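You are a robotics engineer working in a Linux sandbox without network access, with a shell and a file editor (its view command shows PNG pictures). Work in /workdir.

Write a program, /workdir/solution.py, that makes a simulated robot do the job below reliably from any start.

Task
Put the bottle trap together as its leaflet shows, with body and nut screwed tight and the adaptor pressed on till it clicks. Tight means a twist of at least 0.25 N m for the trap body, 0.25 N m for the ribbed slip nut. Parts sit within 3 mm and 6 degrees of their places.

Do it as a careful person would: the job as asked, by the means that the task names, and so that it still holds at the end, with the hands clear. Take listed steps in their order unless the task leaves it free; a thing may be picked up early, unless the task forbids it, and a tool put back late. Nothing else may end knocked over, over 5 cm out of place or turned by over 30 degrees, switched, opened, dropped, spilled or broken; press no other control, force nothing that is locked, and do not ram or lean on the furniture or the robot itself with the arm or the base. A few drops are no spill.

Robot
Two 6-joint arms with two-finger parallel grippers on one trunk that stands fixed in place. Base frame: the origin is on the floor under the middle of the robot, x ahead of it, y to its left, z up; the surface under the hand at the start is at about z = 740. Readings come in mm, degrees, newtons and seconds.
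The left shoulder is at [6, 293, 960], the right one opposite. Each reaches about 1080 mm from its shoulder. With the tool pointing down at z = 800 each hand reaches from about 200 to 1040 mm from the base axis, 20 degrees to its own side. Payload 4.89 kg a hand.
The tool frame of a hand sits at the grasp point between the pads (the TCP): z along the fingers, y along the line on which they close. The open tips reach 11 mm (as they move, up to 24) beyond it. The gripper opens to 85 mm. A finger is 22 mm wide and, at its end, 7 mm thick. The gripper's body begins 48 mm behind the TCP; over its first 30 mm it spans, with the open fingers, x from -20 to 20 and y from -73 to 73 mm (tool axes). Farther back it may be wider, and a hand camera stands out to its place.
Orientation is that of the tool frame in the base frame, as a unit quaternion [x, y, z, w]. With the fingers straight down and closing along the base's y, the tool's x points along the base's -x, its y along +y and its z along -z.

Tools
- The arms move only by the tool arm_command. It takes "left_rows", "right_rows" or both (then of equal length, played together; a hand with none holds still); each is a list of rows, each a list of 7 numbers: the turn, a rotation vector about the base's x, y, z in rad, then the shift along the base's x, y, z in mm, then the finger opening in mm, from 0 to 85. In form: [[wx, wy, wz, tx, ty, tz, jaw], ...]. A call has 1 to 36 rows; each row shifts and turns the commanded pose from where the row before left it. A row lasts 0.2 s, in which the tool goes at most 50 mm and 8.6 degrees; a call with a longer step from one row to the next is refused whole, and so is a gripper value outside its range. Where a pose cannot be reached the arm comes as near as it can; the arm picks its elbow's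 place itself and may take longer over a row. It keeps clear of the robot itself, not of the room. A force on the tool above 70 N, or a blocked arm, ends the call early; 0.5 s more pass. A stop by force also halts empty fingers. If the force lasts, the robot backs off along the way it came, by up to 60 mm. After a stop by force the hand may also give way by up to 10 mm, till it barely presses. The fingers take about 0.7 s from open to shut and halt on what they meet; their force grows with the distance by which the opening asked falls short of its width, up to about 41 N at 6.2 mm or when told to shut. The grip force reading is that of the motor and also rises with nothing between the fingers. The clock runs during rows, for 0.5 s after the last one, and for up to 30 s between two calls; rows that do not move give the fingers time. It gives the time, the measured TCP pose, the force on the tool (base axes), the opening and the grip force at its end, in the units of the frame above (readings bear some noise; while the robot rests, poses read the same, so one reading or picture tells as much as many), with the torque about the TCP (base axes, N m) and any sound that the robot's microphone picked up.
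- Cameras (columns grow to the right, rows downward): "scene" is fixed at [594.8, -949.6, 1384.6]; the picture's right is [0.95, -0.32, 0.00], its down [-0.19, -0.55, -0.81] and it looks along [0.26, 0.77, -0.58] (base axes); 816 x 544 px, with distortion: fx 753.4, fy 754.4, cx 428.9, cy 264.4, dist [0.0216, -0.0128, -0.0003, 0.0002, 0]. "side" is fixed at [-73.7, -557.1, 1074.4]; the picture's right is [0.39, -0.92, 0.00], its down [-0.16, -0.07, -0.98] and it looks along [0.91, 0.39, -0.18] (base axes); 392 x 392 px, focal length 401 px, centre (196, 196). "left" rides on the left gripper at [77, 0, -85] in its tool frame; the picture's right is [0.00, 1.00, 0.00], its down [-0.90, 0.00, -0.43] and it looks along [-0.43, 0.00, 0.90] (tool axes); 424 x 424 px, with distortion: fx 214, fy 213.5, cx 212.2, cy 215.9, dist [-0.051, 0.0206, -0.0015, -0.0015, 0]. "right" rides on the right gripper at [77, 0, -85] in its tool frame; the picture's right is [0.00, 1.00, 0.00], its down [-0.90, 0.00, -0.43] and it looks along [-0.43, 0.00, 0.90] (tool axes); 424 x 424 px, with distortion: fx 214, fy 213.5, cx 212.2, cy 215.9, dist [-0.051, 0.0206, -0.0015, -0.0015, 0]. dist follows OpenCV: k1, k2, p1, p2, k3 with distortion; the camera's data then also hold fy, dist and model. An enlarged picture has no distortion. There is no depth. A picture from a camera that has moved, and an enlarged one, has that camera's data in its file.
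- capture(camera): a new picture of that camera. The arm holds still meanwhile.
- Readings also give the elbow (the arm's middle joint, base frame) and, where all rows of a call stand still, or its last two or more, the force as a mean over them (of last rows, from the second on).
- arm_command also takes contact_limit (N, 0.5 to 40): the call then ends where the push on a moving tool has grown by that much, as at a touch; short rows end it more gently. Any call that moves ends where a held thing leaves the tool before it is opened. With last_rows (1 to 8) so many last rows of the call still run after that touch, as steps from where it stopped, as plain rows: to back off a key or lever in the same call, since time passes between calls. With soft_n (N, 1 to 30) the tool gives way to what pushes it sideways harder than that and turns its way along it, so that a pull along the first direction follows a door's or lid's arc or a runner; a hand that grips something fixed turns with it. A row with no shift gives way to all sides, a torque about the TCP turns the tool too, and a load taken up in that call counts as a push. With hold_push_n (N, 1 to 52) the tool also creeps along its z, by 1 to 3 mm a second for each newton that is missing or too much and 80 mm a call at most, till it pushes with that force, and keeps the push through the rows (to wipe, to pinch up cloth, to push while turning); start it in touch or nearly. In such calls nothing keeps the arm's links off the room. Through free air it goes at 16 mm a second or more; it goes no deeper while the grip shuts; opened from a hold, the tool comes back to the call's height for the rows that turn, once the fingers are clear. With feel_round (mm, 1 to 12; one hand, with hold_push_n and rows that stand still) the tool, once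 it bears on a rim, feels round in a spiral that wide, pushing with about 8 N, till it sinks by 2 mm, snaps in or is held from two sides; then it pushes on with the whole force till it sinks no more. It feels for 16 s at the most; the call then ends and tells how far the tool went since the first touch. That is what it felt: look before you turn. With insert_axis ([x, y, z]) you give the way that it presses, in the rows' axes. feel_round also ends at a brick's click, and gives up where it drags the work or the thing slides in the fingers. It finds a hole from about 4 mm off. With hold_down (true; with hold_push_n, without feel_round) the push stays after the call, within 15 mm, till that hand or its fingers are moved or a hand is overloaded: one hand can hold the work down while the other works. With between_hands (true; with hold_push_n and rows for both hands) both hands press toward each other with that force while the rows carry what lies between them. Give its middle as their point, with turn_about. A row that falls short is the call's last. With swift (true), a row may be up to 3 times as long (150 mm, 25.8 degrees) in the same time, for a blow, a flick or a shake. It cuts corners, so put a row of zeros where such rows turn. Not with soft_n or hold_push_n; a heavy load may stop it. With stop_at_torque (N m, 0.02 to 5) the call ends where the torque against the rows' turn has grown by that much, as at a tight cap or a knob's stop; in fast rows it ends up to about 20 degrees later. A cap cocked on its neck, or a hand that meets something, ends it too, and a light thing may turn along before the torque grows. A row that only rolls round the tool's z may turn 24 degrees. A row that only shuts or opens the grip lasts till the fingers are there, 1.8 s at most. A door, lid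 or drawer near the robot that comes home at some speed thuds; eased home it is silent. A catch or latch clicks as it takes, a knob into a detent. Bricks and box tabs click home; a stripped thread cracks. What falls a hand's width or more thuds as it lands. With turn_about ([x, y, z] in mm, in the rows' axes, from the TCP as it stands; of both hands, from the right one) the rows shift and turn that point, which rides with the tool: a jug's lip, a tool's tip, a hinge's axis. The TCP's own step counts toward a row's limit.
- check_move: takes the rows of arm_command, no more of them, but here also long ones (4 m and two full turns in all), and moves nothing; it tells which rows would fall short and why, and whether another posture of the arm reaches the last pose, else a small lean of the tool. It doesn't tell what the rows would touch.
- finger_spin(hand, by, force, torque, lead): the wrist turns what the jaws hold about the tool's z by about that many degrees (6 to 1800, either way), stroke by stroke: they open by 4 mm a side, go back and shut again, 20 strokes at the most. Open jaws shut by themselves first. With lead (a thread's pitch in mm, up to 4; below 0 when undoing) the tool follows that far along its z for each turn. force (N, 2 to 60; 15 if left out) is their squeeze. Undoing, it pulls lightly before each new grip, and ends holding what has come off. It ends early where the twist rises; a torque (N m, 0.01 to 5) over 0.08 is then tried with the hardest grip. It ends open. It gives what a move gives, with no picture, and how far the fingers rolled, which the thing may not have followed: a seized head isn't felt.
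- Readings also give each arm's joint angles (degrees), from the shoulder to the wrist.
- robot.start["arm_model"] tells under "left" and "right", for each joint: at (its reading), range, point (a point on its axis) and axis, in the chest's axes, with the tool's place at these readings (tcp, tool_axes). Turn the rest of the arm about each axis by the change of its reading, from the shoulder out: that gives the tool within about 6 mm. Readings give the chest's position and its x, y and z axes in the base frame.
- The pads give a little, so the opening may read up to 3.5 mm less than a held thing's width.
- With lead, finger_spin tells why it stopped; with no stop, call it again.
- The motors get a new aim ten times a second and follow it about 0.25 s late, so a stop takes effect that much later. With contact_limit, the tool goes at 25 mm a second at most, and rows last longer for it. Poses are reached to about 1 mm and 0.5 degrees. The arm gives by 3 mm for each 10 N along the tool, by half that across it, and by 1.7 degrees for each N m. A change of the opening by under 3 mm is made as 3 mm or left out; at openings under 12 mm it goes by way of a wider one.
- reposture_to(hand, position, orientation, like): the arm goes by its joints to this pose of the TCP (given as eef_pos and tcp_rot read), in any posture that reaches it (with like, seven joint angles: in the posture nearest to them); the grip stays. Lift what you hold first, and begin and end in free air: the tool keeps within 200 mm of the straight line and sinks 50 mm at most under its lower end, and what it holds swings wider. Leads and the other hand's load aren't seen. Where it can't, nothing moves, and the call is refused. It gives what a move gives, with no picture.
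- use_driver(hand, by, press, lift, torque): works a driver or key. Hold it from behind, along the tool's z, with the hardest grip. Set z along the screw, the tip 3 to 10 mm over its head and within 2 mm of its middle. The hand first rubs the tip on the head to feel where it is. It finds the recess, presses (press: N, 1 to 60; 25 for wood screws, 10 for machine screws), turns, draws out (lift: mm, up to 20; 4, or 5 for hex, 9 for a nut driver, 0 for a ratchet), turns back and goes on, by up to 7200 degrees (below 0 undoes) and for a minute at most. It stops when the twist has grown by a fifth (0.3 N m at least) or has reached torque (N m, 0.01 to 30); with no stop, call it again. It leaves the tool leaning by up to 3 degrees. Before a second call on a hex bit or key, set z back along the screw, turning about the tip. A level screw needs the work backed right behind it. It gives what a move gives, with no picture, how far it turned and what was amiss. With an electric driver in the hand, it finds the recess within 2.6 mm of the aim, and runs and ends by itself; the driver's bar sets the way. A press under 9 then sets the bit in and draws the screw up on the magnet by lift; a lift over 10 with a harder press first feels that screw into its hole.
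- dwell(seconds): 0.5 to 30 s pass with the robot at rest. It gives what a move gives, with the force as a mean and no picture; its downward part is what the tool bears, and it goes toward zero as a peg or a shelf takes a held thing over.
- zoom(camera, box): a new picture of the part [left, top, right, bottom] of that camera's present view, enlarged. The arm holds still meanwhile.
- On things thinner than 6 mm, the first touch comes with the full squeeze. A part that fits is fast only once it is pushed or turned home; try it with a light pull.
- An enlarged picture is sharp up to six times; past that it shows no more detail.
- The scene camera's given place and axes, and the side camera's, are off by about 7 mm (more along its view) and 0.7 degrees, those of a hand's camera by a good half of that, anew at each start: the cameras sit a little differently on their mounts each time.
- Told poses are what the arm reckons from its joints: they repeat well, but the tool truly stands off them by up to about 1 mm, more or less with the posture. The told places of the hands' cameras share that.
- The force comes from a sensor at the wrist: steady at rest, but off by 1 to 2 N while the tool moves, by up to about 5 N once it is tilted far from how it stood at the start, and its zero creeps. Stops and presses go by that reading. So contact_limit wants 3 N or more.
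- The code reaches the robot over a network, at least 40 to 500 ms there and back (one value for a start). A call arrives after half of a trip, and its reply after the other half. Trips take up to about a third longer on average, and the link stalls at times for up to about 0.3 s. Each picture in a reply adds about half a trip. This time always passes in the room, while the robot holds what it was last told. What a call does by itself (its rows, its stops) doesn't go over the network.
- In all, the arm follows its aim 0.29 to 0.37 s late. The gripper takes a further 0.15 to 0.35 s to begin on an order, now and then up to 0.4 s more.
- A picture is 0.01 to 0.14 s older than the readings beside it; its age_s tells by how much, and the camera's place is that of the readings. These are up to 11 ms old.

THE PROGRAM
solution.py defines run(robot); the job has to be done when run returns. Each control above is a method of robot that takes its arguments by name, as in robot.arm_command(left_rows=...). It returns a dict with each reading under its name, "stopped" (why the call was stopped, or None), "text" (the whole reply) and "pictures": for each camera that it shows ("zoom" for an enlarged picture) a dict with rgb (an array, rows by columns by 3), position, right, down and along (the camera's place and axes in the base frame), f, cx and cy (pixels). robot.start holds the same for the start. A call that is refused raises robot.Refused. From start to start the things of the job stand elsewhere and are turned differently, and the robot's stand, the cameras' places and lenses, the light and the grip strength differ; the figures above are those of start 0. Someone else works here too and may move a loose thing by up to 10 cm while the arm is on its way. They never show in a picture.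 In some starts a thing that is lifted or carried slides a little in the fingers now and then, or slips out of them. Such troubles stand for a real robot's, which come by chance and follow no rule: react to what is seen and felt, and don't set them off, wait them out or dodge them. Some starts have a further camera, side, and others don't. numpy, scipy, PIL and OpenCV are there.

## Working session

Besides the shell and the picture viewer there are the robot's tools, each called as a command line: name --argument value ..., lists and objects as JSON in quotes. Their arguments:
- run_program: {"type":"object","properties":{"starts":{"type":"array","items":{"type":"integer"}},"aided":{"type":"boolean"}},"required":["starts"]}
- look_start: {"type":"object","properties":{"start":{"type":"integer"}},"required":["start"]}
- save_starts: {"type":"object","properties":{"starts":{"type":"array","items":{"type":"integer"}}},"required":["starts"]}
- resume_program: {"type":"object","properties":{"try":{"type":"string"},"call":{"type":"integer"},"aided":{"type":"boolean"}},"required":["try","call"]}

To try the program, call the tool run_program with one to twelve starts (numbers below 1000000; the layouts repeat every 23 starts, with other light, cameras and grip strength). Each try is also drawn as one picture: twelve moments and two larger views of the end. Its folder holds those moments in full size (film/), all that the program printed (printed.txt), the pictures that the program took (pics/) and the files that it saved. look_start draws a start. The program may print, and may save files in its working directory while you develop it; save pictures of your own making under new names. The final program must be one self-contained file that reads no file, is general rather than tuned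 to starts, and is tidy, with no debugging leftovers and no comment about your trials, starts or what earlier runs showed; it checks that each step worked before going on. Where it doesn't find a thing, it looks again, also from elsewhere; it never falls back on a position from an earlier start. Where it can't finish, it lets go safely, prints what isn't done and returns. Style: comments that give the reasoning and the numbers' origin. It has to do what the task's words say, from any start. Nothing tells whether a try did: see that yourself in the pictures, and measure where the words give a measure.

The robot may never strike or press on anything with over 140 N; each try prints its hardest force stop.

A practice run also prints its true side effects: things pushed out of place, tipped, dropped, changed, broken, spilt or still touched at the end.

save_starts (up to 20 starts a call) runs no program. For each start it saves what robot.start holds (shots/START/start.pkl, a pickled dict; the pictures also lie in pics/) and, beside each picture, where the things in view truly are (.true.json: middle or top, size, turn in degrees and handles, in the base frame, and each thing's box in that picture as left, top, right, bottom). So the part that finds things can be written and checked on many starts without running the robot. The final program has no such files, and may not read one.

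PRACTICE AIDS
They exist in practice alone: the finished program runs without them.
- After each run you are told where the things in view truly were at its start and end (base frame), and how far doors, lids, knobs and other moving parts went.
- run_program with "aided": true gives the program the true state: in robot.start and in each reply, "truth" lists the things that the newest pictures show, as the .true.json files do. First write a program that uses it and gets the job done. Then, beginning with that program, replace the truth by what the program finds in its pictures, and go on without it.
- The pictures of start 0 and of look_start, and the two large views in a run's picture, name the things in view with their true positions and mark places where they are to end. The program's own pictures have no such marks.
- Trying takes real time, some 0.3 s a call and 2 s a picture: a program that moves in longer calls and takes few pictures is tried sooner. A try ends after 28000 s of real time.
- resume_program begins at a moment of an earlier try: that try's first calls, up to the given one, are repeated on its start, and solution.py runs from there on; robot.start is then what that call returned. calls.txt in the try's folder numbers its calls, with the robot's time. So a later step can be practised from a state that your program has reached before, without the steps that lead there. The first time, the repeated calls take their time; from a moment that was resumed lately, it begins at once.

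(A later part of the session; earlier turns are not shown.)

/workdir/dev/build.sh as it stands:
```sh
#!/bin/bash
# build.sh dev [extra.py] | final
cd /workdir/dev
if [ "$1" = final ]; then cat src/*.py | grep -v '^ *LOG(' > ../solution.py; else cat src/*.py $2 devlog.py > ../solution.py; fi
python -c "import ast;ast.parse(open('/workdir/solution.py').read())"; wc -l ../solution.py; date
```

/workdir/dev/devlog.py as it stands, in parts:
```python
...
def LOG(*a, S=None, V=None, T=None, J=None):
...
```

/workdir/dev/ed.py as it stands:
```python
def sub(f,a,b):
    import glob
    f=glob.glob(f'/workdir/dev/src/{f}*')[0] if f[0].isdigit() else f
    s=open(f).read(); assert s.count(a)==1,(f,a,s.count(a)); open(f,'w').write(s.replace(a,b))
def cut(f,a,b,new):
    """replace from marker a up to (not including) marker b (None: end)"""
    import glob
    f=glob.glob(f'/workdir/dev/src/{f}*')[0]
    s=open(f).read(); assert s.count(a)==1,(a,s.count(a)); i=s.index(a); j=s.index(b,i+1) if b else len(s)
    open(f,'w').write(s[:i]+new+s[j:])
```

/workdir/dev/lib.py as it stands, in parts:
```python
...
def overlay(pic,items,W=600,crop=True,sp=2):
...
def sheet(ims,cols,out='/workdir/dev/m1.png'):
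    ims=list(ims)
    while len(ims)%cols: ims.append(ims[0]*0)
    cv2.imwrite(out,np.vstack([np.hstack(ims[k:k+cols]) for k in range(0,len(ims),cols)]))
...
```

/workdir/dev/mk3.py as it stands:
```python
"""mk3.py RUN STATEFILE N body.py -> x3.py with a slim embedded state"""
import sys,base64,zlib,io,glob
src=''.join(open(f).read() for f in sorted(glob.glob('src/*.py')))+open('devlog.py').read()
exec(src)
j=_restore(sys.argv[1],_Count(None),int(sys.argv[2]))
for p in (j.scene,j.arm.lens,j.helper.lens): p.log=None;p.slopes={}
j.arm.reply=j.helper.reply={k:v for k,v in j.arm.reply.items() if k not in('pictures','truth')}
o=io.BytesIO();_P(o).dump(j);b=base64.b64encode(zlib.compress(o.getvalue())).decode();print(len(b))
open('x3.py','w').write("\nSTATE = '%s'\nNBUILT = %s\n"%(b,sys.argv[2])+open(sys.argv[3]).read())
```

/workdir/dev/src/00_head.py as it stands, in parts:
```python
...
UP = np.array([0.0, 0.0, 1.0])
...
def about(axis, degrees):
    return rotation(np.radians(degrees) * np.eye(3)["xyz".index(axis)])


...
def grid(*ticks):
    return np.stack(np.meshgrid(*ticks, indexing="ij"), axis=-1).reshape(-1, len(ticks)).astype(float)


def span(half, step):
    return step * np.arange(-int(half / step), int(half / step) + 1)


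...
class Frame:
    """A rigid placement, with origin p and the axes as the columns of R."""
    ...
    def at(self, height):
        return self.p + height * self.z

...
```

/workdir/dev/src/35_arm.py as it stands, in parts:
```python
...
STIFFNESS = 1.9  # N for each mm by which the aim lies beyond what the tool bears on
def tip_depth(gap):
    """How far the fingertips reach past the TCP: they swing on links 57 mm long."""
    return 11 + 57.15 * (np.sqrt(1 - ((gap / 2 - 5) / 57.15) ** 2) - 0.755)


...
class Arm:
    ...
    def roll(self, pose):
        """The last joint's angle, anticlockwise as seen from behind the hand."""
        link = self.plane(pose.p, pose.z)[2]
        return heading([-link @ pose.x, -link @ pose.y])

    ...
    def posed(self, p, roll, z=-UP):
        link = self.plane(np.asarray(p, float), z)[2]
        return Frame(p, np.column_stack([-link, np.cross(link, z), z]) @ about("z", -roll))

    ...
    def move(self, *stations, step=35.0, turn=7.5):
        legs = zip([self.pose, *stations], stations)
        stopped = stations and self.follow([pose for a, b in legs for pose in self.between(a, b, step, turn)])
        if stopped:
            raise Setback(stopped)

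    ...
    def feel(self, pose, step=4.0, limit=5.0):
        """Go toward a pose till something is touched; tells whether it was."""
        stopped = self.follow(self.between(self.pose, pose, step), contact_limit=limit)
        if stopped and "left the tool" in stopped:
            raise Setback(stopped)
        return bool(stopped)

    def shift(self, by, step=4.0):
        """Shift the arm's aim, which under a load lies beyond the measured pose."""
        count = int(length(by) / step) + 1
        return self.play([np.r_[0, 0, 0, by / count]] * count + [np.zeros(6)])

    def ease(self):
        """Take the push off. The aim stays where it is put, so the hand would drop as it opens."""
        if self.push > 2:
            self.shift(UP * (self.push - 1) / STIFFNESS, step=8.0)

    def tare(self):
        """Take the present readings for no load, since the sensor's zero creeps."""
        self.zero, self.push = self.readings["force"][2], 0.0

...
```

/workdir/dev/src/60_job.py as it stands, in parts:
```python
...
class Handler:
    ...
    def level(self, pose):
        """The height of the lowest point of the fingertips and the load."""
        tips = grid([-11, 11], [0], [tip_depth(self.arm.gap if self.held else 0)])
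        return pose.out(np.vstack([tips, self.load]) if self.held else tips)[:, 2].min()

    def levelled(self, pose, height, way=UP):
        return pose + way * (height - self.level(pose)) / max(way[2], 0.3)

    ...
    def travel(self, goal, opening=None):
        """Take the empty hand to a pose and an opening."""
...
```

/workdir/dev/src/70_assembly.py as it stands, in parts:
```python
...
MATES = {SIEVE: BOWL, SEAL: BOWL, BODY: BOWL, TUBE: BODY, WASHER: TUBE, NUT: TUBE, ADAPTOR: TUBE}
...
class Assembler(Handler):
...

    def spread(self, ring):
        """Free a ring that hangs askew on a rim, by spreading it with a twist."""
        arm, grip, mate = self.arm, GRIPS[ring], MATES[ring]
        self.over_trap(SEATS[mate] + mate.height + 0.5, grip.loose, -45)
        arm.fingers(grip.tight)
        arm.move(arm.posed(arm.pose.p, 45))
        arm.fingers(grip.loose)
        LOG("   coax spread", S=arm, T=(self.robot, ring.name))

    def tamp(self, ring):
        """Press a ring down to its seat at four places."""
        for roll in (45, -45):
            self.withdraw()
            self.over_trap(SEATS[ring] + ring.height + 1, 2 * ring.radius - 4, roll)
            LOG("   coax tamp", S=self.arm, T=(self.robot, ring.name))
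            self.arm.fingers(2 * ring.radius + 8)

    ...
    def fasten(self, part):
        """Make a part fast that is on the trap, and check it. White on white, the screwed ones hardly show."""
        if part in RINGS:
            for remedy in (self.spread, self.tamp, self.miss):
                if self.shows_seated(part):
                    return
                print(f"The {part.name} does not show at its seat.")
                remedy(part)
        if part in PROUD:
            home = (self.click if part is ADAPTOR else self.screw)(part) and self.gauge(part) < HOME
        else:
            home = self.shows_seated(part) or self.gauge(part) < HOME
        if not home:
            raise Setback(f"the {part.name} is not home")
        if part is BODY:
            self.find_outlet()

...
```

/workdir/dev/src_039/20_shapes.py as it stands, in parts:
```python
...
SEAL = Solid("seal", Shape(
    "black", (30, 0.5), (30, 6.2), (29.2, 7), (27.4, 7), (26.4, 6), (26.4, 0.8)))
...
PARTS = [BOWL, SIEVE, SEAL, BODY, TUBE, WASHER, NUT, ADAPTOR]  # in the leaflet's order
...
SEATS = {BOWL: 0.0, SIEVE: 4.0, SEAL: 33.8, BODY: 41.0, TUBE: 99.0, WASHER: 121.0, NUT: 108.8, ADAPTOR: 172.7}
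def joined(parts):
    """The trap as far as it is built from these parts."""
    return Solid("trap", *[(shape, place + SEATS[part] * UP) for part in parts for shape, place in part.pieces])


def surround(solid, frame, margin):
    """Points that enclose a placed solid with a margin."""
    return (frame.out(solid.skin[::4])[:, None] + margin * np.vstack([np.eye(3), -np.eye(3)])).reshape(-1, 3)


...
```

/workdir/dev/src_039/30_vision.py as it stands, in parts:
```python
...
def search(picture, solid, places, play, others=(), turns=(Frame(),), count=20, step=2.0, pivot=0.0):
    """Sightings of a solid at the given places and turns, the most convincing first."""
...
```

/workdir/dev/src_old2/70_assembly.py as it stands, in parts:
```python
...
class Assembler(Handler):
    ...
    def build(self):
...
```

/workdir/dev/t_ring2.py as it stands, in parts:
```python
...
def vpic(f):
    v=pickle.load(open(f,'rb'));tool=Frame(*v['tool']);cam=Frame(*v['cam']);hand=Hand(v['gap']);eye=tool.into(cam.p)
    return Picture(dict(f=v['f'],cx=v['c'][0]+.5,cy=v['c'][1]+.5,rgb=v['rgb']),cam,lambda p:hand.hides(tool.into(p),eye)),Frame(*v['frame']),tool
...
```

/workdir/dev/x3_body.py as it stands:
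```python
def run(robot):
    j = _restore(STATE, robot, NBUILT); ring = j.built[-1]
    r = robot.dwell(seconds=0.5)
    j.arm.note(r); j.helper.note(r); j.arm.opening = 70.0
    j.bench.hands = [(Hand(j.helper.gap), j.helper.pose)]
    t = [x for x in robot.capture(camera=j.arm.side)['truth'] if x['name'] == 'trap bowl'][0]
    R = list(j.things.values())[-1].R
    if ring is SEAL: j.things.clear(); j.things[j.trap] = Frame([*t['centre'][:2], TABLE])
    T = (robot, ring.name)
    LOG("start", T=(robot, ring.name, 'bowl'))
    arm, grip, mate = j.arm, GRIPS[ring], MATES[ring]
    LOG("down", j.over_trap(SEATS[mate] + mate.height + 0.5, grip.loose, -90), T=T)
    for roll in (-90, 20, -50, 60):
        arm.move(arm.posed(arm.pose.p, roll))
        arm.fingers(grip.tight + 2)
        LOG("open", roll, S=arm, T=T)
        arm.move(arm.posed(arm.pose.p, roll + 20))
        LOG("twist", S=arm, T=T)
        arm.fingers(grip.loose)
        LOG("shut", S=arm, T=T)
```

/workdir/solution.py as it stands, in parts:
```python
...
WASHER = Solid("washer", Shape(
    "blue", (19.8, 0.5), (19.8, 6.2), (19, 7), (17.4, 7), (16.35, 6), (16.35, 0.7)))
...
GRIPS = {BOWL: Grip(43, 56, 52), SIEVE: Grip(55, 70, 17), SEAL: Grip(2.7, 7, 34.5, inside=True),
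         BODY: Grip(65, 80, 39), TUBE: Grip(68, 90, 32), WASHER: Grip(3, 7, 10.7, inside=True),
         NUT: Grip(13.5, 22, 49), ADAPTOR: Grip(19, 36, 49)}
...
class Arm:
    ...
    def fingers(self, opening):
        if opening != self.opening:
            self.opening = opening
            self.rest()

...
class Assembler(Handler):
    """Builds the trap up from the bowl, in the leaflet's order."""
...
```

run_program --starts '[3,26,41]' --aided true

```text
start 3: the program crashed; ended at 211 s after 108 calls; force stops 0; side effects: trap bowl is still touched; picture: runs/049_start3/film.png
truly, at the start (base frame, mm): trap bowl middle [814.0, -380.0, 768.0], turned -127.0 degrees; scrap sieve middle [911.0, -442.0, 775.0], turned -134.0 degrees; bowl seal middle [938.0, -325.0, 743.0], turned -95.0 degrees; inlet tube middle [806.0, -488.0, 785.0], turned -128.0 degrees; tube washer middle [906.0, -195.0, 743.0], turned 132.0 degrees; trap body middle [642.0, -314.0, 780.0], turned -14.0 degrees; ribbed slip nut middle [809.0, -239.0, 752.0], turned -28.0 degrees; waste adaptor middle [762.0, -179.0, 758.0], turned -63.0 degrees; hand towel middle [445.0, -703.0, 760.0], its own corners [[540.0, -741.0, 741.0], [509.0, -649.0, 741.0], [290.0, -704.0, 741.0], [461.0, -685.0, 768.0]], 24% lying open; wooden linen tray middle [643.0, -601.0, 751.0], turned -135.0 degrees
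truly, at the end (base frame, mm): trap bowl middle [695.0, -275.0, 768.0], turned -128.0 degrees; scrap sieve middle [695.0, -275.0, 779.0], turned 136.0 degrees; bowl seal middle [693.0, -274.0, 793.0], turned -96.0 degrees; inlet tube middle [806.0, -488.0, 785.0], turned -128.0 degrees; tube washer middle [906.0, -195.0, 743.0], turned 132.0 degrees; trap body middle [727.0, -429.0, 780.0], turned -14.0 degrees; ribbed slip nut middle [809.0, -239.0, 752.0], turned -28.0 degrees; waste adaptor middle [762.0, -179.0, 758.0], turned -63.0 degrees; wooden linen tray middle [643.0, -601.0, 751.0], turned -135.0 degrees
Traceback (most recent call last):
  File "solution.py", line 1960, in run
    try: _run(_Count(robot))
         ~~~~^^^^^^^^^^^^^^^
  File "solution.py", line 1898, in run
    try: _trials(j, SEAL, 6, rng, 'PT', 2.2)
         ~~~~~~~^^^^^^^^^^^^^^^^^^^^^^^^^^^^
  File "solution.py", line 1889, in _trials
    globals()['_' + v](j, ring)
    ~~~~~~~~~~~~~~~~~~^^^^^^^^^
  File "solution.py", line 1838, in _T
    def _T(j, ring): _P(j, ring, 1)
                     ~~^^^^^^^^^^^^
TypeError: 'Solid' object cannot be interpreted as an integer

start 26: the program crashed; ended at 206 s after 109 calls; force stops 0; side effects: trap bowl is still touched; picture: runs/049_start26/film.png
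truly, at the start (base frame, mm): trap bowl middle [814.0, -380.0, 768.0], turned -127.0 degrees; scrap sieve middle [911.0, -442.0, 775.0], turned -134.0 degrees; bowl seal middle [938.0, -325.0, 743.0], turned -95.0 degrees; inlet tube middle [806.0, -488.0, 785.0], turned -128.0 degrees; tube washer middle [906.0, -195.0, 743.0], turned 132.0 degrees; trap body middle [642.0, -314.0, 780.0], turned -14.0 degrees; ribbed slip nut middle [809.0, -239.0, 752.0], turned -28.0 degrees; waste adaptor middle [762.0, -180.0, 758.0], turned -63.0 degrees; wooden linen tray middle [643.0, -601.0, 751.0], turned -135.0 degrees; hand towel middle [445.0, -703.0, 760.0], its own corners [[540.0, -741.0, 741.0], [509.0, -649.0, 741.0], [290.0, -704.0, 741.0], [460.0, -685.0, 768.0]], 24% lying open
truly, at the end (base frame, mm): trap bowl middle [693.0, -278.0, 768.0], turned -128.0 degrees; scrap sieve middle [693.0, -277.0, 779.0], turned 136.0 degrees; bowl seal middle [693.0, -279.0, 792.0], turned -96.0 degrees; inlet tube middle [806.0, -488.0, 785.0], turned -128.0 degrees; tube washer middle [906.0, -195.0, 743.0], turned 132.0 degrees; trap body middle [726.0, -437.0, 780.0], turned -34.0 degrees; ribbed slip nut middle [809.0, -239.0, 752.0], turned -28.0 degrees; waste adaptor middle [762.0, -180.0, 758.0], turned -63.0 degrees; wooden linen tray middle [643.0, -601.0, 751.0], turned -135.0 degrees
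Traceback (most recent call last):
  File "solution.py", line 1960, in run
    try: _run(_Count(robot))
         ~~~~^^^^^^^^^^^^^^^
  File "solution.py", line 1898, in run
    try: _trials(j, SEAL, 6, rng, 'PT', 2.2)
         ~~~~~~~^^^^^^^^^^^^^^^^^^^^^^^^^^^^
  File "solution.py", line 1889, in _trials
    globals()['_' + v](j, ring)
    ~~~~~~~~~~~~~~~~~~^^^^^^^^^
TypeError: 'Solid' object cannot be interpreted as an integer

start 41: the program crashed; ended at 183 s after 89 calls; force stops 0; side effects: trap bowl is still touched; picture: runs/049_start41/film.png
truly, at the start (base frame, mm): trap bowl middle [766.0, -191.0, 768.0], turned -39.0 degrees; scrap sieve middle [932.0, -316.0, 775.0], turned 63.0 degrees; bowl seal middle [870.0, -116.0, 743.0], turned 74.0 degrees; inlet tube middle [982.0, -199.0, 785.0], turned -33.0 degrees; tube washer middle [907.0, -411.0, 743.0], turned 96.0 degrees; trap body middle [842.0, -291.0, 780.0], turned 37.0 degrees; ribbed slip nut middle [848.0, -497.0, 752.0], turned -118.0 degrees; waste adaptor middle [700.0, -261.0, 758.0], turned -97.0 degrees; wooden linen tray middle [643.0, -530.0, 751.0], turned -135.0 degrees; hand towel middle [445.0, -633.0, 760.0], its own corners [[540.0, -670.0, 741.0], [509.0, -578.0, 741.0], [290.0, -633.0, 741.0], [461.0, -614.0, 768.0]], 24% lying open
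truly, at the end (base frame, mm): trap bowl middle [739.0, -162.0, 768.0], turned -39.0 degrees; scrap sieve middle [740.0, -161.0, 779.0], turned -12.0 degrees; bowl seal middle [738.0, -161.0, 792.0], turned 75.0 degrees; inlet tube middle [982.0, -199.0, 785.0], turned -33.0 degrees; tube washer middle [907.0, -411.0, 743.0], turned 96.0 degrees; trap body middle [842.0, -291.0, 780.0], turned 37.0 degrees; ribbed slip nut middle [848.0, -497.0, 752.0], turned -118.0 degrees; waste adaptor middle [700.0, -261.0, 758.0], turned -97.0 degrees; wooden linen tray middle [643.0, -530.0, 751.0], turned -135.0 degrees
Traceback (most recent call last):
  File "solution.py", line 1960, in run
    try: _run(_Count(robot))
         ~~~~^^^^^^^^^^^^^^^
  File "solution.py", line 1898, in run
    try: _trials(j, SEAL, 6, rng, 'PT', 2.2)
         ~~~~~~~^^^^^^^^^^^^^^^^^^^^^^^^^^^^
  File "solution.py", line 1889, in _trials
    globals()['_' + v](j, ring)
    ~~~~~~~~~~~~~~~~~~^^^^^^^^^
  File "solution.py", line 1838, in _T
    def _T(j, ring): _P(j, ring, 1)
                     ~~^^^^^^^^^^^^
TypeError: 'Solid' object cannot be interpreted as an integer
```

```bash
cd /workdir/dev && cp final_039.py ../solution.py; cat > rl.sh <<'E'
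#!/bin/bash
cat /workdir/runs/$1*/log.txt | grep "^TRIAL\|^REMEDY" | awk '{print $1,$2,$3,($1=="REMEDY"?$4:"")}' | sort | uniq -c
grep -h "REMEDY\|twisted\|press\|firm\|CRASH" /workdir/runs/$1*/log.txt | sed 's/| #[0-9]* t[0-9]* z[0-9.]* //; s/Tz[^{]*//; s/ y-*[0-9.]*//g; s/\[[0-9]*, -*[0-9]*\] t/t/g; s/{\(tube\|bowl\) \(t[0-9]*\)[^}]*}/\2/' | cut -c1-100 | head -${2:-50}
E
chmod +x rl.sh; ./rl.sh 049
```

```text
      3 TRIAL seal hung 
CRASH Traceback (most recent call last): File "solution.py", line 1960, in run try: _run(_Count(robo
CRASH Traceback (most recent call last): File "solution.py", line 1960, in run try: _run(_Count(robo
CRASH Traceback (most recent call last): File "solution.py", line 1960, in run try: _run(_Count(robo
```

```bash
cd /workdir/dev && sed -i "s/_P(j/_F(j/g; s/'PT'/'FT'/g" x4.py && ./build.sh dev x4.py
```

```text
1962 ../solution.py
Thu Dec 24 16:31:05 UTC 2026
```

run_program --starts '[3,12,41]' --aided true

```text
start 3: the program crashed; ended at 1312 s after 771 calls; force stops 0; side effects: trap bowl is still touched; trap seal is still touched; picture: runs/050_start3/film.png
truly, at the start (base frame, mm): trap bowl middle [814.0, -380.0, 768.0], turned -127.0 degrees; scrap sieve middle [911.0, -442.0, 775.0], turned -134.0 degrees; bowl seal middle [938.0, -325.0, 743.0], turned -95.0 degrees; inlet tube middle [806.0, -488.0, 785.0], turned -128.0 degrees; tube washer middle [906.0, -195.0, 743.0], turned 132.0 degrees; trap body middle [642.0, -314.0, 780.0], turned -14.0 degrees; ribbed slip nut middle [809.0, -239.0, 752.0], turned -28.0 degrees; waste adaptor middle [762.0, -179.0, 758.0], turned -63.0 degrees; hand towel middle [445.0, -703.0, 760.0], its own corners [[540.0, -741.0, 741.0], [509.0,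 -649.0, 741.0], [290.0, -704.0, 741.0], [461.0, -685.0, 768.0]], 24% lying open; wooden linen tray middle [643.0, -601.0, 751.0], turned -135.0 degrees
truly, at the end (base frame, mm): trap bowl middle [637.0, -333.0, 768.0], turned -127.0 degrees; scrap sieve middle [637.0, -333.0, 779.0], turned 138.0 degrees; bowl seal middle [599.0, -296.0, 769.0], turned -44.0 degrees; inlet tube middle [806.0, -488.0, 785.0], turned -128.0 degrees; tube washer middle [906.0, -195.0, 743.0], turned 132.0 degrees; trap body middle [718.0, -249.0, 780.0], turned -17.0 degrees; ribbed slip nut middle [809.0, -239.0, 752.0], turned -28.0 degrees; waste adaptor middle [762.0, -179.0, 758.0], turned -63.0 degrees; wooden linen tray middle [643.0, -601.0, 751.0], turned -135.0 degrees; hand towel middle [445.0, -703.0, 760.0], its own corners [[540.0, -741.0, 741.0], [509.0, -649.0, 741.0], [290.0, -704.0, 741.0], [461.0, -685.0, 768.0]], 24% lying open
Trying again: something has been moved.
The seal does not show at its seat.
The seal does not show at its seat.
The seal does not show at its seat.
Trying again: the seal is not on the trap.
The seal does not show at its seat.
The seal does not show at its seat.
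The seal does not show at its seat.
Trying again: the seal is not on the trap.
The seal does not show at its seat.
The seal does not show at its seat.
The seal does not show at its seat.
Trying again: the seal is not on the trap.
The seal does not show at its seat.
The seal does not show at its seat.
The seal does not show at its seat.
Trying again: the seal is not on the trap.
The seal does not show at its seat.
The seal does not show at its seat.
The seal does not show at its seat.
Trying again: the seal is not on the trap.
The seal does not show at its seat.
The seal does not show at its seat.
The seal does not show at its seat.
Trying again: the seal is not on the trap.
The seal does not show at its seat.
The seal does not show at its seat.
The seal does not show at its seat.
Trying again: the seal is not on the trap.
The seal does not show at its seat.
The seal does not show at its seat.
The seal does not show at its seat.
Trying again: the seal is not on the trap.
The seal does not show at its seat.
The seal does not show at its seat.
The seal does not show at its seat.
Traceback (most recent call last):
  File "solution.py", line 1773, in persist
    return step()
  File "solution.py", line 1760, in add
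    self.fasten(part)
    ~~~~~~~~~~~^^^^^^
  File "solution.py", line 1740, in fasten
    remedy(part)
    ~~~~~~^^^^^^
  File "solution.py", line 1646, in miss
    raise Setback(f"the {part.name} is not on the trap")
<run_path>.Setback: the seal is not on the trap

The above exception was the direct cause of the following exception:

Traceback (most recent call last):
  File "solution.py", line 1960, in run
    try: _run(_Count(robot))
         ~~~~^^^^^^^^^^^^^^^
  File "solution.py", line 1900, in run
    for part in (SEAL, BODY, TUBE): j.persist(partial(j.add, part))
                                    ~~~~~~~~~^^^^^^^^^^^^^^^^^^^^^^
  File "solution.py", line 1777, in persist
    raise Setback(str(trouble)) from trouble
<run_path>.Setback: the seal is not on the trap

start 12: the program ran to its end; ended at 1808 s after 999 calls; force stops 0; side effects: trap bowl is still touched; picture: runs/050_start12/film.png
truly, at the start (base frame, mm): trap bowl middle [900.0, -380.0, 768.0], turned 37.0 degrees; scrap sieve middle [697.0, -231.0, 775.0], turned 92.0 degrees; bowl seal middle [769.0, -282.0, 743.0], turned -97.0 degrees; inlet tube middle [979.0, -183.0, 785.0], turned -43.0 degrees; tube washer middle [792.0, -166.0, 743.0], turned 110.0 degrees; trap body middle [874.0, -97.0, 780.0], turned -168.0 degrees; ribbed slip nut middle [889.0, -219.0, 752.0], turned -45.0 degrees; waste adaptor middle [806.0, -21.0, 758.0], turned -51.0 degrees; hand towel middle [445.0, -562.0, 760.0], its own corners [[540.0, -600.0, 741.0], [509.0, -508.0, 741.0], [290.0, -562.0, 741.0], [461.0, -544.0, 768.0]], 24% lying open; wooden linen tray middle [643.0, -460.0, 751.0], turned -135.0 degrees
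truly, at the end (base frame, mm): trap bowl middle [699.0, -125.0, 768.0], turned 55.0 degrees; scrap sieve middle [700.0, -125.0, 779.0], turned 14.0 degrees; bowl seal middle [699.0, -125.0, 777.0], turned -60.0 degrees; inlet tube middle [699.0, -125.0, 884.0], turned 141.0 degrees; tube washer middle [796.0, -227.0, 743.0], turned -99.0 degrees; trap body middle [713.0, -122.0, 821.0], turned 13.0 degrees; ribbed slip nut middle [889.0, -219.0, 752.0], turned -45.0 degrees; waste adaptor middle [806.0, -21.0, 758.0], turned -51.0 degrees; wooden linen tray middle [643.0, -460.0, 751.0], turned -135.0 degrees
Trying again: stopped in row 6 (right hand): the held thing left the tool; the commanded pose is now the measured one.

start 41: the program ran to its end; ended at 925 s after 498 calls; force stops 0; side effects: trap bowl is still touched; picture: runs/050_start41/film.png
truly, at the start (base frame, mm): trap bowl middle [766.0, -191.0, 768.0], turned -39.0 degrees; scrap sieve middle [932.0, -316.0, 775.0], turned 63.0 degrees; bowl seal middle [870.0, -116.0, 743.0], turned 74.0 degrees; inlet tube middle [982.0, -199.0, 785.0], turned -33.0 degrees; tube washer middle [907.0, -411.0, 743.0], turned 96.0 degrees; trap body middle [842.0, -291.0, 780.0], turned 37.0 degrees; ribbed slip nut middle [848.0, -497.0, 752.0], turned -118.0 degrees; waste adaptor middle [700.0, -261.0, 758.0], turned -97.0 degrees; wooden linen tray middle [643.0, -530.0, 751.0], turned -135.0 degrees; hand towel middle [445.0, -633.0, 760.0], its own corners [[540.0, -670.0, 741.0], [509.0, -578.0, 741.0], [290.0, -633.0, 741.0], [461.0, -614.0, 768.0]], 24% lying open
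truly, at the end (base frame, mm): trap bowl middle [756.0, -142.0, 768.0], turned -43.0 degrees; scrap sieve middle [756.0, -142.0, 779.0], turned -17.0 degrees; bowl seal middle [757.0, -142.0, 777.0], turned 69.0 degrees; inlet tube middle [757.0, -142.0, 884.0], turned -73.0 degrees; tube washer middle [757.0, -142.0, 864.0], turned 77.0 degrees; trap body middle [764.0, -154.0, 821.0], turned -55.0 degrees; ribbed slip nut middle [848.0, -497.0, 752.0], turned -118.0 degrees; waste adaptor middle [700.0, -261.0, 758.0], turned -97.0 degrees; wooden linen tray middle [643.0, -530.0, 751.0], turned -135.0 degrees
Trying again: the bowl is not in the fingers.
```

```bash
cd /workdir/dev && cp final_039.py ../solution.py; ./rl.sh 050 70
```

```text
     20 REMEDY seal F hung
      3 REMEDY seal F seat
     20 REMEDY seal T hung
      2 REMEDY seal T seat
      2 REMEDY washer F hung
      1 REMEDY washer F seat
      4 REMEDY washer T seat
     15 TRIAL seal hung 
      3 TRIAL seal seat 
      5 TRIAL washer hung 
      4 TRIAL washer seat 
 press True 2.42 F[-1, 0.2, 1.2] t0 {seal t9 [784, 804]}
 firm -2.09 F[0.1, 0, -0.5] t0 {seal t0 [774, 781]}
 twisted -2.09 F[-1, 0.8, 0.1] t0 {seal t0 [774, 781]}
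REMEDY seal T seat 16 0
 press False -2.39 F[-0.4, 0.3, 0.1] t0 {seal t0 [774, 781]}
REMEDY seal F seat 18 0
 press False -2.51 F[-0.2, -0.1, -0.6] t0 {seal t0 [774, 781]}
REMEDY seal F seat 22 0
 press True 4.48 F[-2.1, -0.3, 0.9] t1 {washer t4 [925, 935]}
 firm -0.52 F[-1, 0.4, -0.6] t0 {washer t1 [861, 868]}
 twisted 0.20 F[-0.9, -0.3, 0.2] t0 {washer t0 [861, 868]}
REMEDY washer T seat 17 0
 press True 4.92 F[-1, 0.4, 1.1] t0 {washer t5 [924, 936]}
 firm 3.81 F[-0.9, 0.8, 7.2] t0 {washer t3 [926, 935]}
REMEDY washer F hung 22 12
 press False 0.06 F[-1.4, 0.1, 0.3] t0 {washer t0 [861, 868]}
REMEDY washer T seat 12 0
 press True 4.18 F[-0.1, 0, 0.7] t0 {washer t3 [925, 935]}
 firm 3.17 F[-0.2, -0.5, 8.3] t0 {washer t2 [925, 934]}
REMEDY washer F seat 19 0
 press True 5.52 F[-0.3, 0.5, 0.4] t0 {washer t9 [923, 936]}
 firm 4.41 F[-0.9, 1.2, 8] t0 {washer t6 [924, 936]}
REMEDY washer F hung 26 23
 press True 5.00 F[0.8, -0.3, 1.2] t0 {washer t7 [924, 936]}
 firm 4.30 F[0.1, 0.8, 7.9] t0 {washer t7 [923, 935]}
 twisted 0.21 F[-1.3, 0.2, -0.7] t0 {washer t0 [861, 868]}
REMEDY washer T seat 23 0
 press True 2.31 F[-0.7, -0.1, 1.6] t0 {seal t2 [792, 802]}
 firm -2.81 F[-0.7, -0.2, 0.7] t0 {seal t0 [774, 781]}
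 twisted -2.68 F[-0.7, -0.5, 0.9] t0 {seal t0 [774, 781]}
REMEDY seal T seat 22 0
 press True 1.69 F[-0.7, 0.2, 0.5] t0 {seal t180 [774, 781]}
 firm -3.10 F[-0.6, -0.1, 1.4] t0 {seal t180 [774, 781]}
REMEDY seal F seat 164 180
 press False -0.83 F[-0.5, 0.2, 0.8] t0 {seal t145 [769, 816]}
REMEDY seal T hung 149 145
 press False -0.94 F[-0.6, -0.1, 0.7] t0 {seal t145 [769, 816]}
REMEDY seal F hung 145 145
 press False -1.51 F[-1.1, 0.4, 0.8] t0 {seal t145 [769, 816]}
REMEDY seal T hung 145 145
 press False -2.11 F[-0.6, 0.3, 0.6] t0 {seal t145 [769, 816]}
REMEDY seal F hung 145 145
 press False -2.70 F[-0.3, 0.3, 0.5] t0 {seal t145 [769, 816]}
REMEDY seal T hung 145 145
 press False -1.32 F[-0.4, 0.4, 0.7] t0 {seal t145 [769, 816]}
REMEDY seal F hung 145 145
 press False -1.38 F[-0.5, 0.4, 0.8] t0 {seal t145 [769, 816]}
REMEDY seal T hung 145 145
 press False -1.40 F[-0.3, 0.2, 0.6] t0 {seal t145 [769, 816]}
REMEDY seal F hung 145 145
 press False -1.99 F[-0.6, 0.2, 0.7] t0 {seal t145 [769, 816]}
REMEDY seal T hung 145 145
 press False -1.41 F[-0.8, 0.4, 0.5] t0 {seal t145 [769, 816]}
REMEDY seal F hung 145 145
 press False -1.43 F[-0.4, 0.5, 0.5] t0 {seal t145 [769, 816]}
REMEDY seal T hung 145 145
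 press False -2.09 F[-0.6, 0.4, 0.4] t0 {seal t145 [769, 816]}
REMEDY seal F hung 145 145
 press False -1.71 F[-0.4, 0, 0.5] t0 {seal t145 [769, 816]}
REMEDY seal F hung 145 145
 press False -2.99 F[-0.8, 0.5, 3.1] t0 {seal t145 [769, 816]}
REMEDY seal T hung 145 145
 press False -0.90 F[-0.4, 0.4, 0.8] t0 {seal t145 [769, 816]}
REMEDY seal F hung 145 145
 press False -2.00 F[-0.7, 0.5, 0.8] t0 {seal t145 [769, 816]}
REMEDY seal T hung 145 145
CRASH t call last): File "solution.py", line 1773, in persist return step() File "solution.py", line
 press False -1.33 F[0, -0.4, 0.6] t0 {seal t6 [773, 787]}
REMEDY seal T hung 18 6
 press False -0.90 F[-0.5, -0.2, 0.7] t0 {seal t6 [773, 787]}
```

```bash
cd /workdir/dev && python - <<'E'
import glob,re
from collections import defaultdict
D=defaultdict(list)
for f in glob.glob('/workdir/runs/050*/log.txt')+glob.glob('/workdir/runs/048*/log.txt'):
    for l in open(f):
        w=l.split()
        if l.startswith(' hanging'): h=(float(w[1]),float(w[2]))
        if l.startswith('REMEDY'):
            t=int(w[4]);t=min(t,180-t);D[w[1],'rim' if 10<t<30 else 'not'].append(h)
for k,v in D.items(): print(k,len(v),sorted(v)[:4],sorted(v)[-3:], 'colour',min(x[1] for x in v),max(x[1] for x in v))
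E
grep -n "took off\|TRIAL\|SETBACK" ../runs/050_start3/log.txt | head -9 | cut -c1-90; grep "coax\|seat seal" ../runs/050_start41/log.txt | sed 's/|.*{/{/' | cut -c1-100; grep -n -A48 "def spread" src/70_assembly.py | grep LOG
```

```text
('seal', 'rim') 6 [(0.37, 0.39), (0.58, 0.45), (0.6, 0.72), (0.66, 0.62)] [(0.66, 0.62), (0.66, 0.66), (0.74, 0.52)] colour 0.39 0.72
('seal', 'not') 39 [(0.3, 0.48), (0.32, 0.5), (0.32, 0.51), (0.32, 0.51)] [(0.47, 0.43), (0.54, 0.51), (0.59, 0.45)] colour 0.29 0.53
('washer', 'rim') 12 [(0.34, 0.57), (0.72, 0.7), (0.73, 0.95), (0.74, 0.88)] [(0.78, 0.86), (0.78, 0.9), (0.79, 0.69)] colour 0.57 0.96
('washer', 'not') 33 [(0.21, 0.01), (0.23, 0.0), (0.23, 0.0), (0.24, 0.0)] [(0.35, 0.0), (0.35, 0.0), (0.37, 0.0)] colour 0.0 0.01
5:SETBACK something has been moved | #24 t63 z870.4 F[-0.1, -0.1, -0.2] Tz0.00 g55.2/0   {
38:TRIAL seal hung 22
46: took off -2 [717, -324, 743] [806, -488, 785] {bowl [637, -334] y-127.0 t0 [740, 796]}
54:TRIAL seal hung 164
61: took off -1.30 [641, -333, 792] [806, -488, 785] {bowl [637, -334] y-127.0 t0 [740, 79
68:TRIAL seal hung 149
85:TRIAL seal hung 145
102:TRIAL seal hung 145
119:TRIAL seal hung 145
 seat seal 0.42 0.34 0.53 -0.60 {seal [758, -143] y74.0 t5 [774, 787]}
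342-        LOG("   coax spread", S=arm, T=(self.robot, ring.name))
349-            LOG("   coax tamp", S=self.arm, T=(self.robot, ring.name))
358-        LOG("   seat", part.name, seen.support, seen.colour, seen.shown, proud, T=(self.robot, part.name))
381-        LOG("STATE", J=self)
```

```bash
cd /workdir/dev && python - <<'E'
from ed import sub,cut
cut('70','    def spread(self, ring):','    def tamp(','''    def hanging(self, ring, rim):
        """The likeliest placement of a ring that hangs askew on a rim."""
        mate, trap = MATES[ring], self.things[self.trap]
        picture = self.arm.picture(surround(ring, Frame(rim - 6 * UP), 16))
        turns = [Frame(R=about("z", yaw) @ about("y", tilt)) for yaw, tilt in grid(range(0, 360, 24), [8, 16, 24])]
        places = rim + grid(span(ring.radius / 3, 2.0), span(ring.radius / 3, 2.0), range(-14, 1, 2))
        neck = (mate, trap + SEATS[mate] * trap.z)
        found = search(picture, ring, places, np.array([3, 3, 3, 6, 6, 1]), [neck], turns, count=2)
        LOG("   hanging", found and (found[0].support, found[0].colour, found[0].frame.p - rim, found[0].frame.tilt), V=(picture, found and found[0]))
        return found[0].frame if found else Frame(rim)

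    def unhook(self, ring):
        """Free a ring that hangs on a rim: 10 N on its high side rock it level, and a twist works it over."""
        arm, mate = self.arm, MATES[ring]
        rim = self.things[self.trap].at(SEATS[mate] + mate.height)
        seen = self.hanging(ring, rim)
        gap = 2 * ring.radius - 17  # At a tilt of 25 degrees, the high side's top face begins 8 mm in.
        poses = [arm.posed([*seen.p[:2], rim[2] + tip_depth(gap)], roll) for roll in span(90, 10)]
        pose = max(poses, key=lambda pose: abs(pose.y @ seen.z))
        self.travel(self.levelled(pose, self.headroom), gap)
        arm.tare()
        if arm.feel(pose, step=2.0, limit=6.0):
            arm.shift(UP * (arm.push - 10) / STIFFNESS, step=2.0)
            LOG("   firm", self.level(arm.pose) - rim[2], S=arm, T=(self.robot, ring.name, mate.name))
            centre = [*rim[:2], arm.pose.p[2]]
            arm.move(*(arm.posed(centre, arm.roll(pose) + twist) for twist in (22, -22)), step=3.0)
        LOG("   coax twisted", self.level(arm.pose) - rim[2], S=arm, T=(self.robot, ring.name, mate.name))
        arm.ease()

''')
sub('70','(self.spread, self.tamp, self.miss)','(self.unhook, self.unhook, self.tamp, self.miss)')
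s=open('x3_body.py').read()
s=s[:s.index('    arm, grip, mate')]+'''    j.fasten(ring)
    LOG("end", T=(robot, ring.name, 'bowl'))
'''
open('x3_body.py','w').write(s)
E
head -c 300 x3_state.txt | wc -c; python mk3.py "$(cat x3_state.txt)" 3 x3_body.py && ./build.sh dev x3.py
```

```text
300bash: /bin/python: Argument list too long
```

resume_program --try "039_start3010" --call 116 --aided true

```text
start 3010: the program crashed; ended at 241 s after 0 calls; force stops 0; side effects: trap bowl is still touched; picture: runs/051_start3010/film.png
truly, at the start (base frame, mm): trap bowl middle [800.0, -333.0, 768.0], turned -40.0 degrees; scrap sieve middle [801.0, -189.0, 775.0], turned -20.0 degrees; bowl seal middle [646.0, -212.0, 743.0], turned -156.0 degrees; inlet tube middle [871.0, -435.0, 785.0], turned 114.0 degrees; tube washer middle [937.0, -241.0, 743.0], turned -133.0 degrees; trap body middle [958.0, -375.0, 780.0], turned 127.0 degrees; ribbed slip nut middle [750.0, -392.0, 752.0], turned -29.0 degrees; waste adaptor middle [680.0, -312.0, 758.0], turned 67.0 degrees; wooden linen tray middle [608.0, -566.0, 751.0], turned -135.0 degrees; hand towel middle [410.0, -668.0, 760.0], its own corners [[505.0, -706.0, 741.0], [473.0, -614.0, 741.0], [255.0, -668.0, 741.0], [425.0, -650.0, 768.0]], 24% lying open
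truly, at the end (base frame, mm): trap bowl middle [732.0, -164.0, 768.0], turned -20.0 degrees; scrap sieve middle [731.0, -165.0, 779.0], turned -94.0 degrees; bowl seal middle [723.0, -173.0, 792.0], turned -75.0 degrees; inlet tube middle [871.0, -435.0, 785.0], turned 114.0 degrees; tube washer middle [937.0, -241.0, 743.0], turned -133.0 degrees; trap body middle [958.0, -375.0, 780.0], turned 127.0 degrees; ribbed slip nut middle [750.0, -392.0, 752.0], turned -29.0 degrees; waste adaptor middle [680.0, -312.0, 758.0], turned 67.0 degrees; wooden linen tray middle [608.0, -566.0, 751.0], turned -135.0 degrees
Traceback (most recent call last):
  File "solution.py", line 1751, in run
    job = Assembler(robot)
  File "solution.py", line 1397, in __init__
    super().__init__(robot)
    ~~~~~~~~~~~~~~~~^^^^^^^
  File "solution.py", line 1009, in __init__
    self.scene = Picture(robot.start["pictures"]["scene"])
                         ~~~~~~~~~~~~~~~~~~~~~~~^^^^^^^^^
KeyError: 'scene'
```

```bash
cd /workdir/dev && cp final_039.py ../solution.py; cut -c1-200 ../runs/051*/log.txt
```

```text
cut: '../runs/051*/log.txt': No such file or directory
```

```bash
cd /workdir/dev && python - <<'E'
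from ed import sub
s=open('x3.py').read()
open('x3.py','w').write(s[:s.index('def run(robot)')]+open('x3_body.py').read())
sub('70','grid(span(ring.radius / 3, 2.0), span(ring.radius / 3, 2.0), range','grid(span(ring.radius / 2, 2.0), span(ring.radius / 2, 2.0), range')
E
./build.sh dev x3.py
```

```text
1896 ../solution.py
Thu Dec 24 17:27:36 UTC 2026
```

resume_program --try "039_start3010" --call 116 --aided true

```text
start 3010: the program crashed; ended at 266 s after 17 calls; force stops 0; side effects: trap bowl is still touched; picture: runs/052_start3010/film.png
truly, at the start (base frame, mm): trap bowl middle [800.0, -333.0, 768.0], turned -40.0 degrees; scrap sieve middle [801.0, -189.0, 775.0], turned -20.0 degrees; bowl seal middle [646.0, -212.0, 743.0], turned -156.0 degrees; inlet tube middle [871.0, -435.0, 785.0], turned 114.0 degrees; tube washer middle [937.0, -241.0, 743.0], turned -133.0 degrees; trap body middle [958.0, -375.0, 780.0], turned 127.0 degrees; ribbed slip nut middle [750.0, -392.0, 752.0], turned -29.0 degrees; waste adaptor middle [680.0, -312.0, 758.0], turned 67.0 degrees; wooden linen tray middle [608.0, -566.0, 751.0], turned -135.0 degrees; hand towel middle [410.0, -668.0, 760.0], its own corners [[505.0, -706.0, 741.0], [473.0, -614.0, 741.0], [255.0, -668.0, 741.0], [425.0, -650.0, 768.0]], 24% lying open
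truly, at the end (base frame, mm): trap bowl middle [731.0, -165.0, 768.0], turned -20.0 degrees; scrap sieve middle [731.0, -165.0, 779.0], turned -94.0 degrees; bowl seal middle [722.0, -173.0, 792.0], turned -78.0 degrees; inlet tube middle [871.0, -435.0, 785.0], turned 114.0 degrees; tube washer middle [937.0, -241.0, 743.0], turned -133.0 degrees; trap body middle [958.0, -375.0, 780.0], turned 127.0 degrees; ribbed slip nut middle [750.0, -392.0, 752.0], turned -29.0 degrees; waste adaptor middle [680.0, -312.0, 758.0], turned 67.0 degrees; wooden linen tray middle [608.0, -566.0, 751.0], turned -135.0 degrees
The seal does not show at its seat.
Traceback (most recent call last):
  File "solution.py", line 1894, in run
    try: _run(_Count(robot))
         ~~~~^^^^^^^^^^^^^^^
  File "solution.py", line 1835, in run
    j.fasten(ring)
    ~~~~~~~~^^^^^^
  File "solution.py", line 1757, in fasten
    if self.shows_seated(part):
       ~~~~~~~~~~~~~~~~~^^^^^^
  File "solution.py", line 1747, in shows_seated
    seen = self.on_trap(self.look_at_trap(), part, play=2.0)
                        ~~~~~~~~~~~~~~~~~^^
  File "solution.py", line 1552, in look_at_trap
    raise Setback("the trap does not show in its place")
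<run_path>.Setback: the trap does not show in its place
```

```bash
cd /workdir/dev && cp final_039.py ../solution.py; cut -c1-200 ../runs/052*/log.txt
```

```text
start {bowl [732, -164] y-20.0 t0 [740, 796]} {seal [723, -173] y-75.0 t38 [764, 820]}
 trap (0.09 0.33 0.99 [ 0.05 4.97 -0.03] 0.30) v1
 seat seal 0.27 0.06 0.46 -0.19 {seal [723, -173] y-75.0 t38 [764, 820]}
 hanging (0.32 0.37 [-6.58 1.89 -5.28] 15.89) v2
 firm 5.88 | #10 t257 z826.7 F[2.3, 2, 3.7] Tz0.04 g43.2/1   {bowl [731, -165] y-20.0 t0 [740, 796]} {seal [721, -176] y-79.0 t17 [780, 811]}
 coax twisted 4.01 | #12 t260 z824.8 F[0.8, 0.3, 2] Tz-0.01 g42.8/0   {bowl [731, -165] y-20.0 t0 [740, 796]} {seal [717, -178] y-83.0 t10 [787, 808]}
 trap (0.06 0.15 0.98 [-2.04 0.21 0.01] 0.33) v3
CRASH Traceback (most recent call last): File "solution.py", line 1894, in run try: _run(_Count(robot)) ~~~~^^^^^^^^^^^^^^^ File "solution.py", line 1835, in run j.fasten(ring) ~~~~~~~~^^^^^^ File "so
```

```bash
cd /workdir/dev && python - <<'E'
from t_ring2 import *
ims=[]
for k,s in((1,joined(PARTS[:3])),(2,SEAL),(3,joined(PARTS[:3]))):
    p,f,t=vpic(f'/workdir/runs/052_start3010/v{k}.pkl');ims.append(overlay(p,[(s,f)],400,crop=False,sp=4))
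sheet(ims,3)
E
ls -d ../runs/*3010
```

```text
../runs/039_start3010
../runs/040_start3010
../runs/041_start3010
../runs/042_start3010
../runs/051_start3010
../runs/052_start3010
```

View /workdir/dev/m1.png

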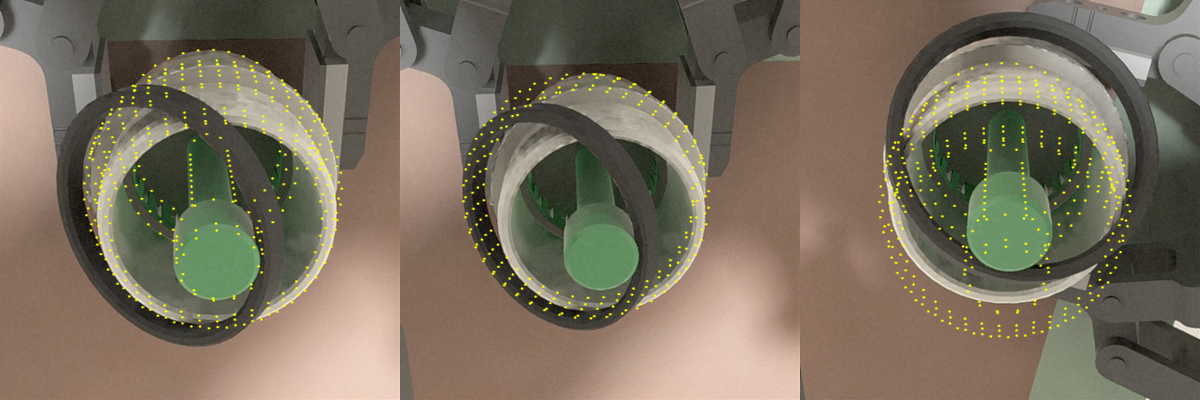

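```bash
cd /workdir/dev && python - <<'E'
from ed import sub,cut
cut('70','    def hanging(self, ring, rim):','    def tamp(','''    def hanging(self, ring):
        """The middle of the rim that a ring has to pass, and the ring's likeliest placement if it hangs there."""
        mate, trap = MATES[ring], self.things[self.trap]
        neck = trap + SEATS[mate] * trap.z
        rim, ticks = neck.at(mate.height), span(ring.radius / 2, 2.0)
        picture = self.arm.picture(surround(ring, Frame(rim - 6 * UP), 16))
        turns = [Frame(R=about("z", yaw) @ about("y", tilt)) for yaw, tilt in grid(range(0, 360, 20), range(8, 41, 8))]
        found = search(picture, ring, rim + grid(ticks, ticks, range(-12, 1, 2)), np.array([3, 3, 3, 6, 6, 1]),
                       [(mate, neck)], turns, count=2)
        LOG("   hanging", found and (found[0].support, found[0].colour, found[0].frame.p - rim, found[0].frame.tilt), V=(picture, found and found[0]))
        return rim, found[0].frame if found else Frame(rim)

    def touch_down(self, point, gap, closing):
        """Bring the fingertips down to a point, closing along a direction; tells whether they met something."""
        poses = [self.arm.posed(point + tip_depth(gap) * UP, roll) for roll in span(90, 10)]
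        pose = max(poses, key=lambda pose: abs(pose.y @ closing))
        self.travel(self.levelled(pose, self.headroom), gap)
        self.arm.tare()
        return self.arm.feel(pose, step=2.0, limit=6.0)

    def unhook(self, ring):
        """Free a ring that hangs on a rim: 10 N on its high side rock it level, and a twist works it over."""
        arm = self.arm
        rim, seen = self.hanging(ring)
        # At a tilt of 25 degrees, the top face of the high side begins 8 mm within the ring's radius.
        if self.touch_down(np.array([*seen.p[:2], rim[2]]), 2 * ring.radius - 17, seen.z):
            arm.shift(UP * (arm.push - 10) / STIFFNESS, step=2.0)
            LOG("   firm", self.level(arm.pose) - rim[2], S=arm, T=(self.robot, ring.name, MATES[ring].name))
            arm.move(*(arm.posed(arm.pose.p, arm.roll(arm.pose) + twist) for twist in (22, -22)))
        LOG("   coax twisted", self.level(arm.pose) - rim[2], S=arm, T=(self.robot, ring.name, MATES[ring].name))
        arm.ease()

    def draw_in(self, ring):
        """Reach into a ring that hangs off to one side of a rim, and draw it to the middle."""
        arm, grip = self.arm, GRIPS[ring]
        rim, seen = self.hanging(ring)
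        start = np.array([*seen.at(ring.height + 3)[:2], rim[2] + 2])
        # With the fingers to either side of their way, the sieve's handle passes between them.
        if not self.touch_down(start, grip.loose, np.cross(UP, start - rim)):
            arm.shift((rim - start) * [1, 1, 0], step=3.0)
            arm.fingers(grip.tight)
            arm.fingers(grip.loose)
        LOG("   coax drawn", self.level(arm.pose) - rim[2], S=arm, T=(self.robot, ring.name, MATES[ring].name))
        arm.ease()

''')
sub('70','(self.unhook, self.unhook, self.tamp, self.miss)','(self.unhook, self.draw_in, self.unhook, self.tamp, self.miss)')
open('x5.py','w').write('''
# every ring is put on off-centre on purpose
_sight = Assembler.sight
def _s(self, part):
    a = self.bench.mat.p[0] * 7.3 + SEATS[part] + self.arm.pose.p[1]
    return _sight(self, part) + {SEAL: 3.0, WASHER: 2.2}.get(part, 0) * np.array([np.cos(a), np.sin(a), 0])
Assembler.sight = _s
''')
E
./build.sh dev x5.py
```

```text
1904 ../solution.py
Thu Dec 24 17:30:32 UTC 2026
```

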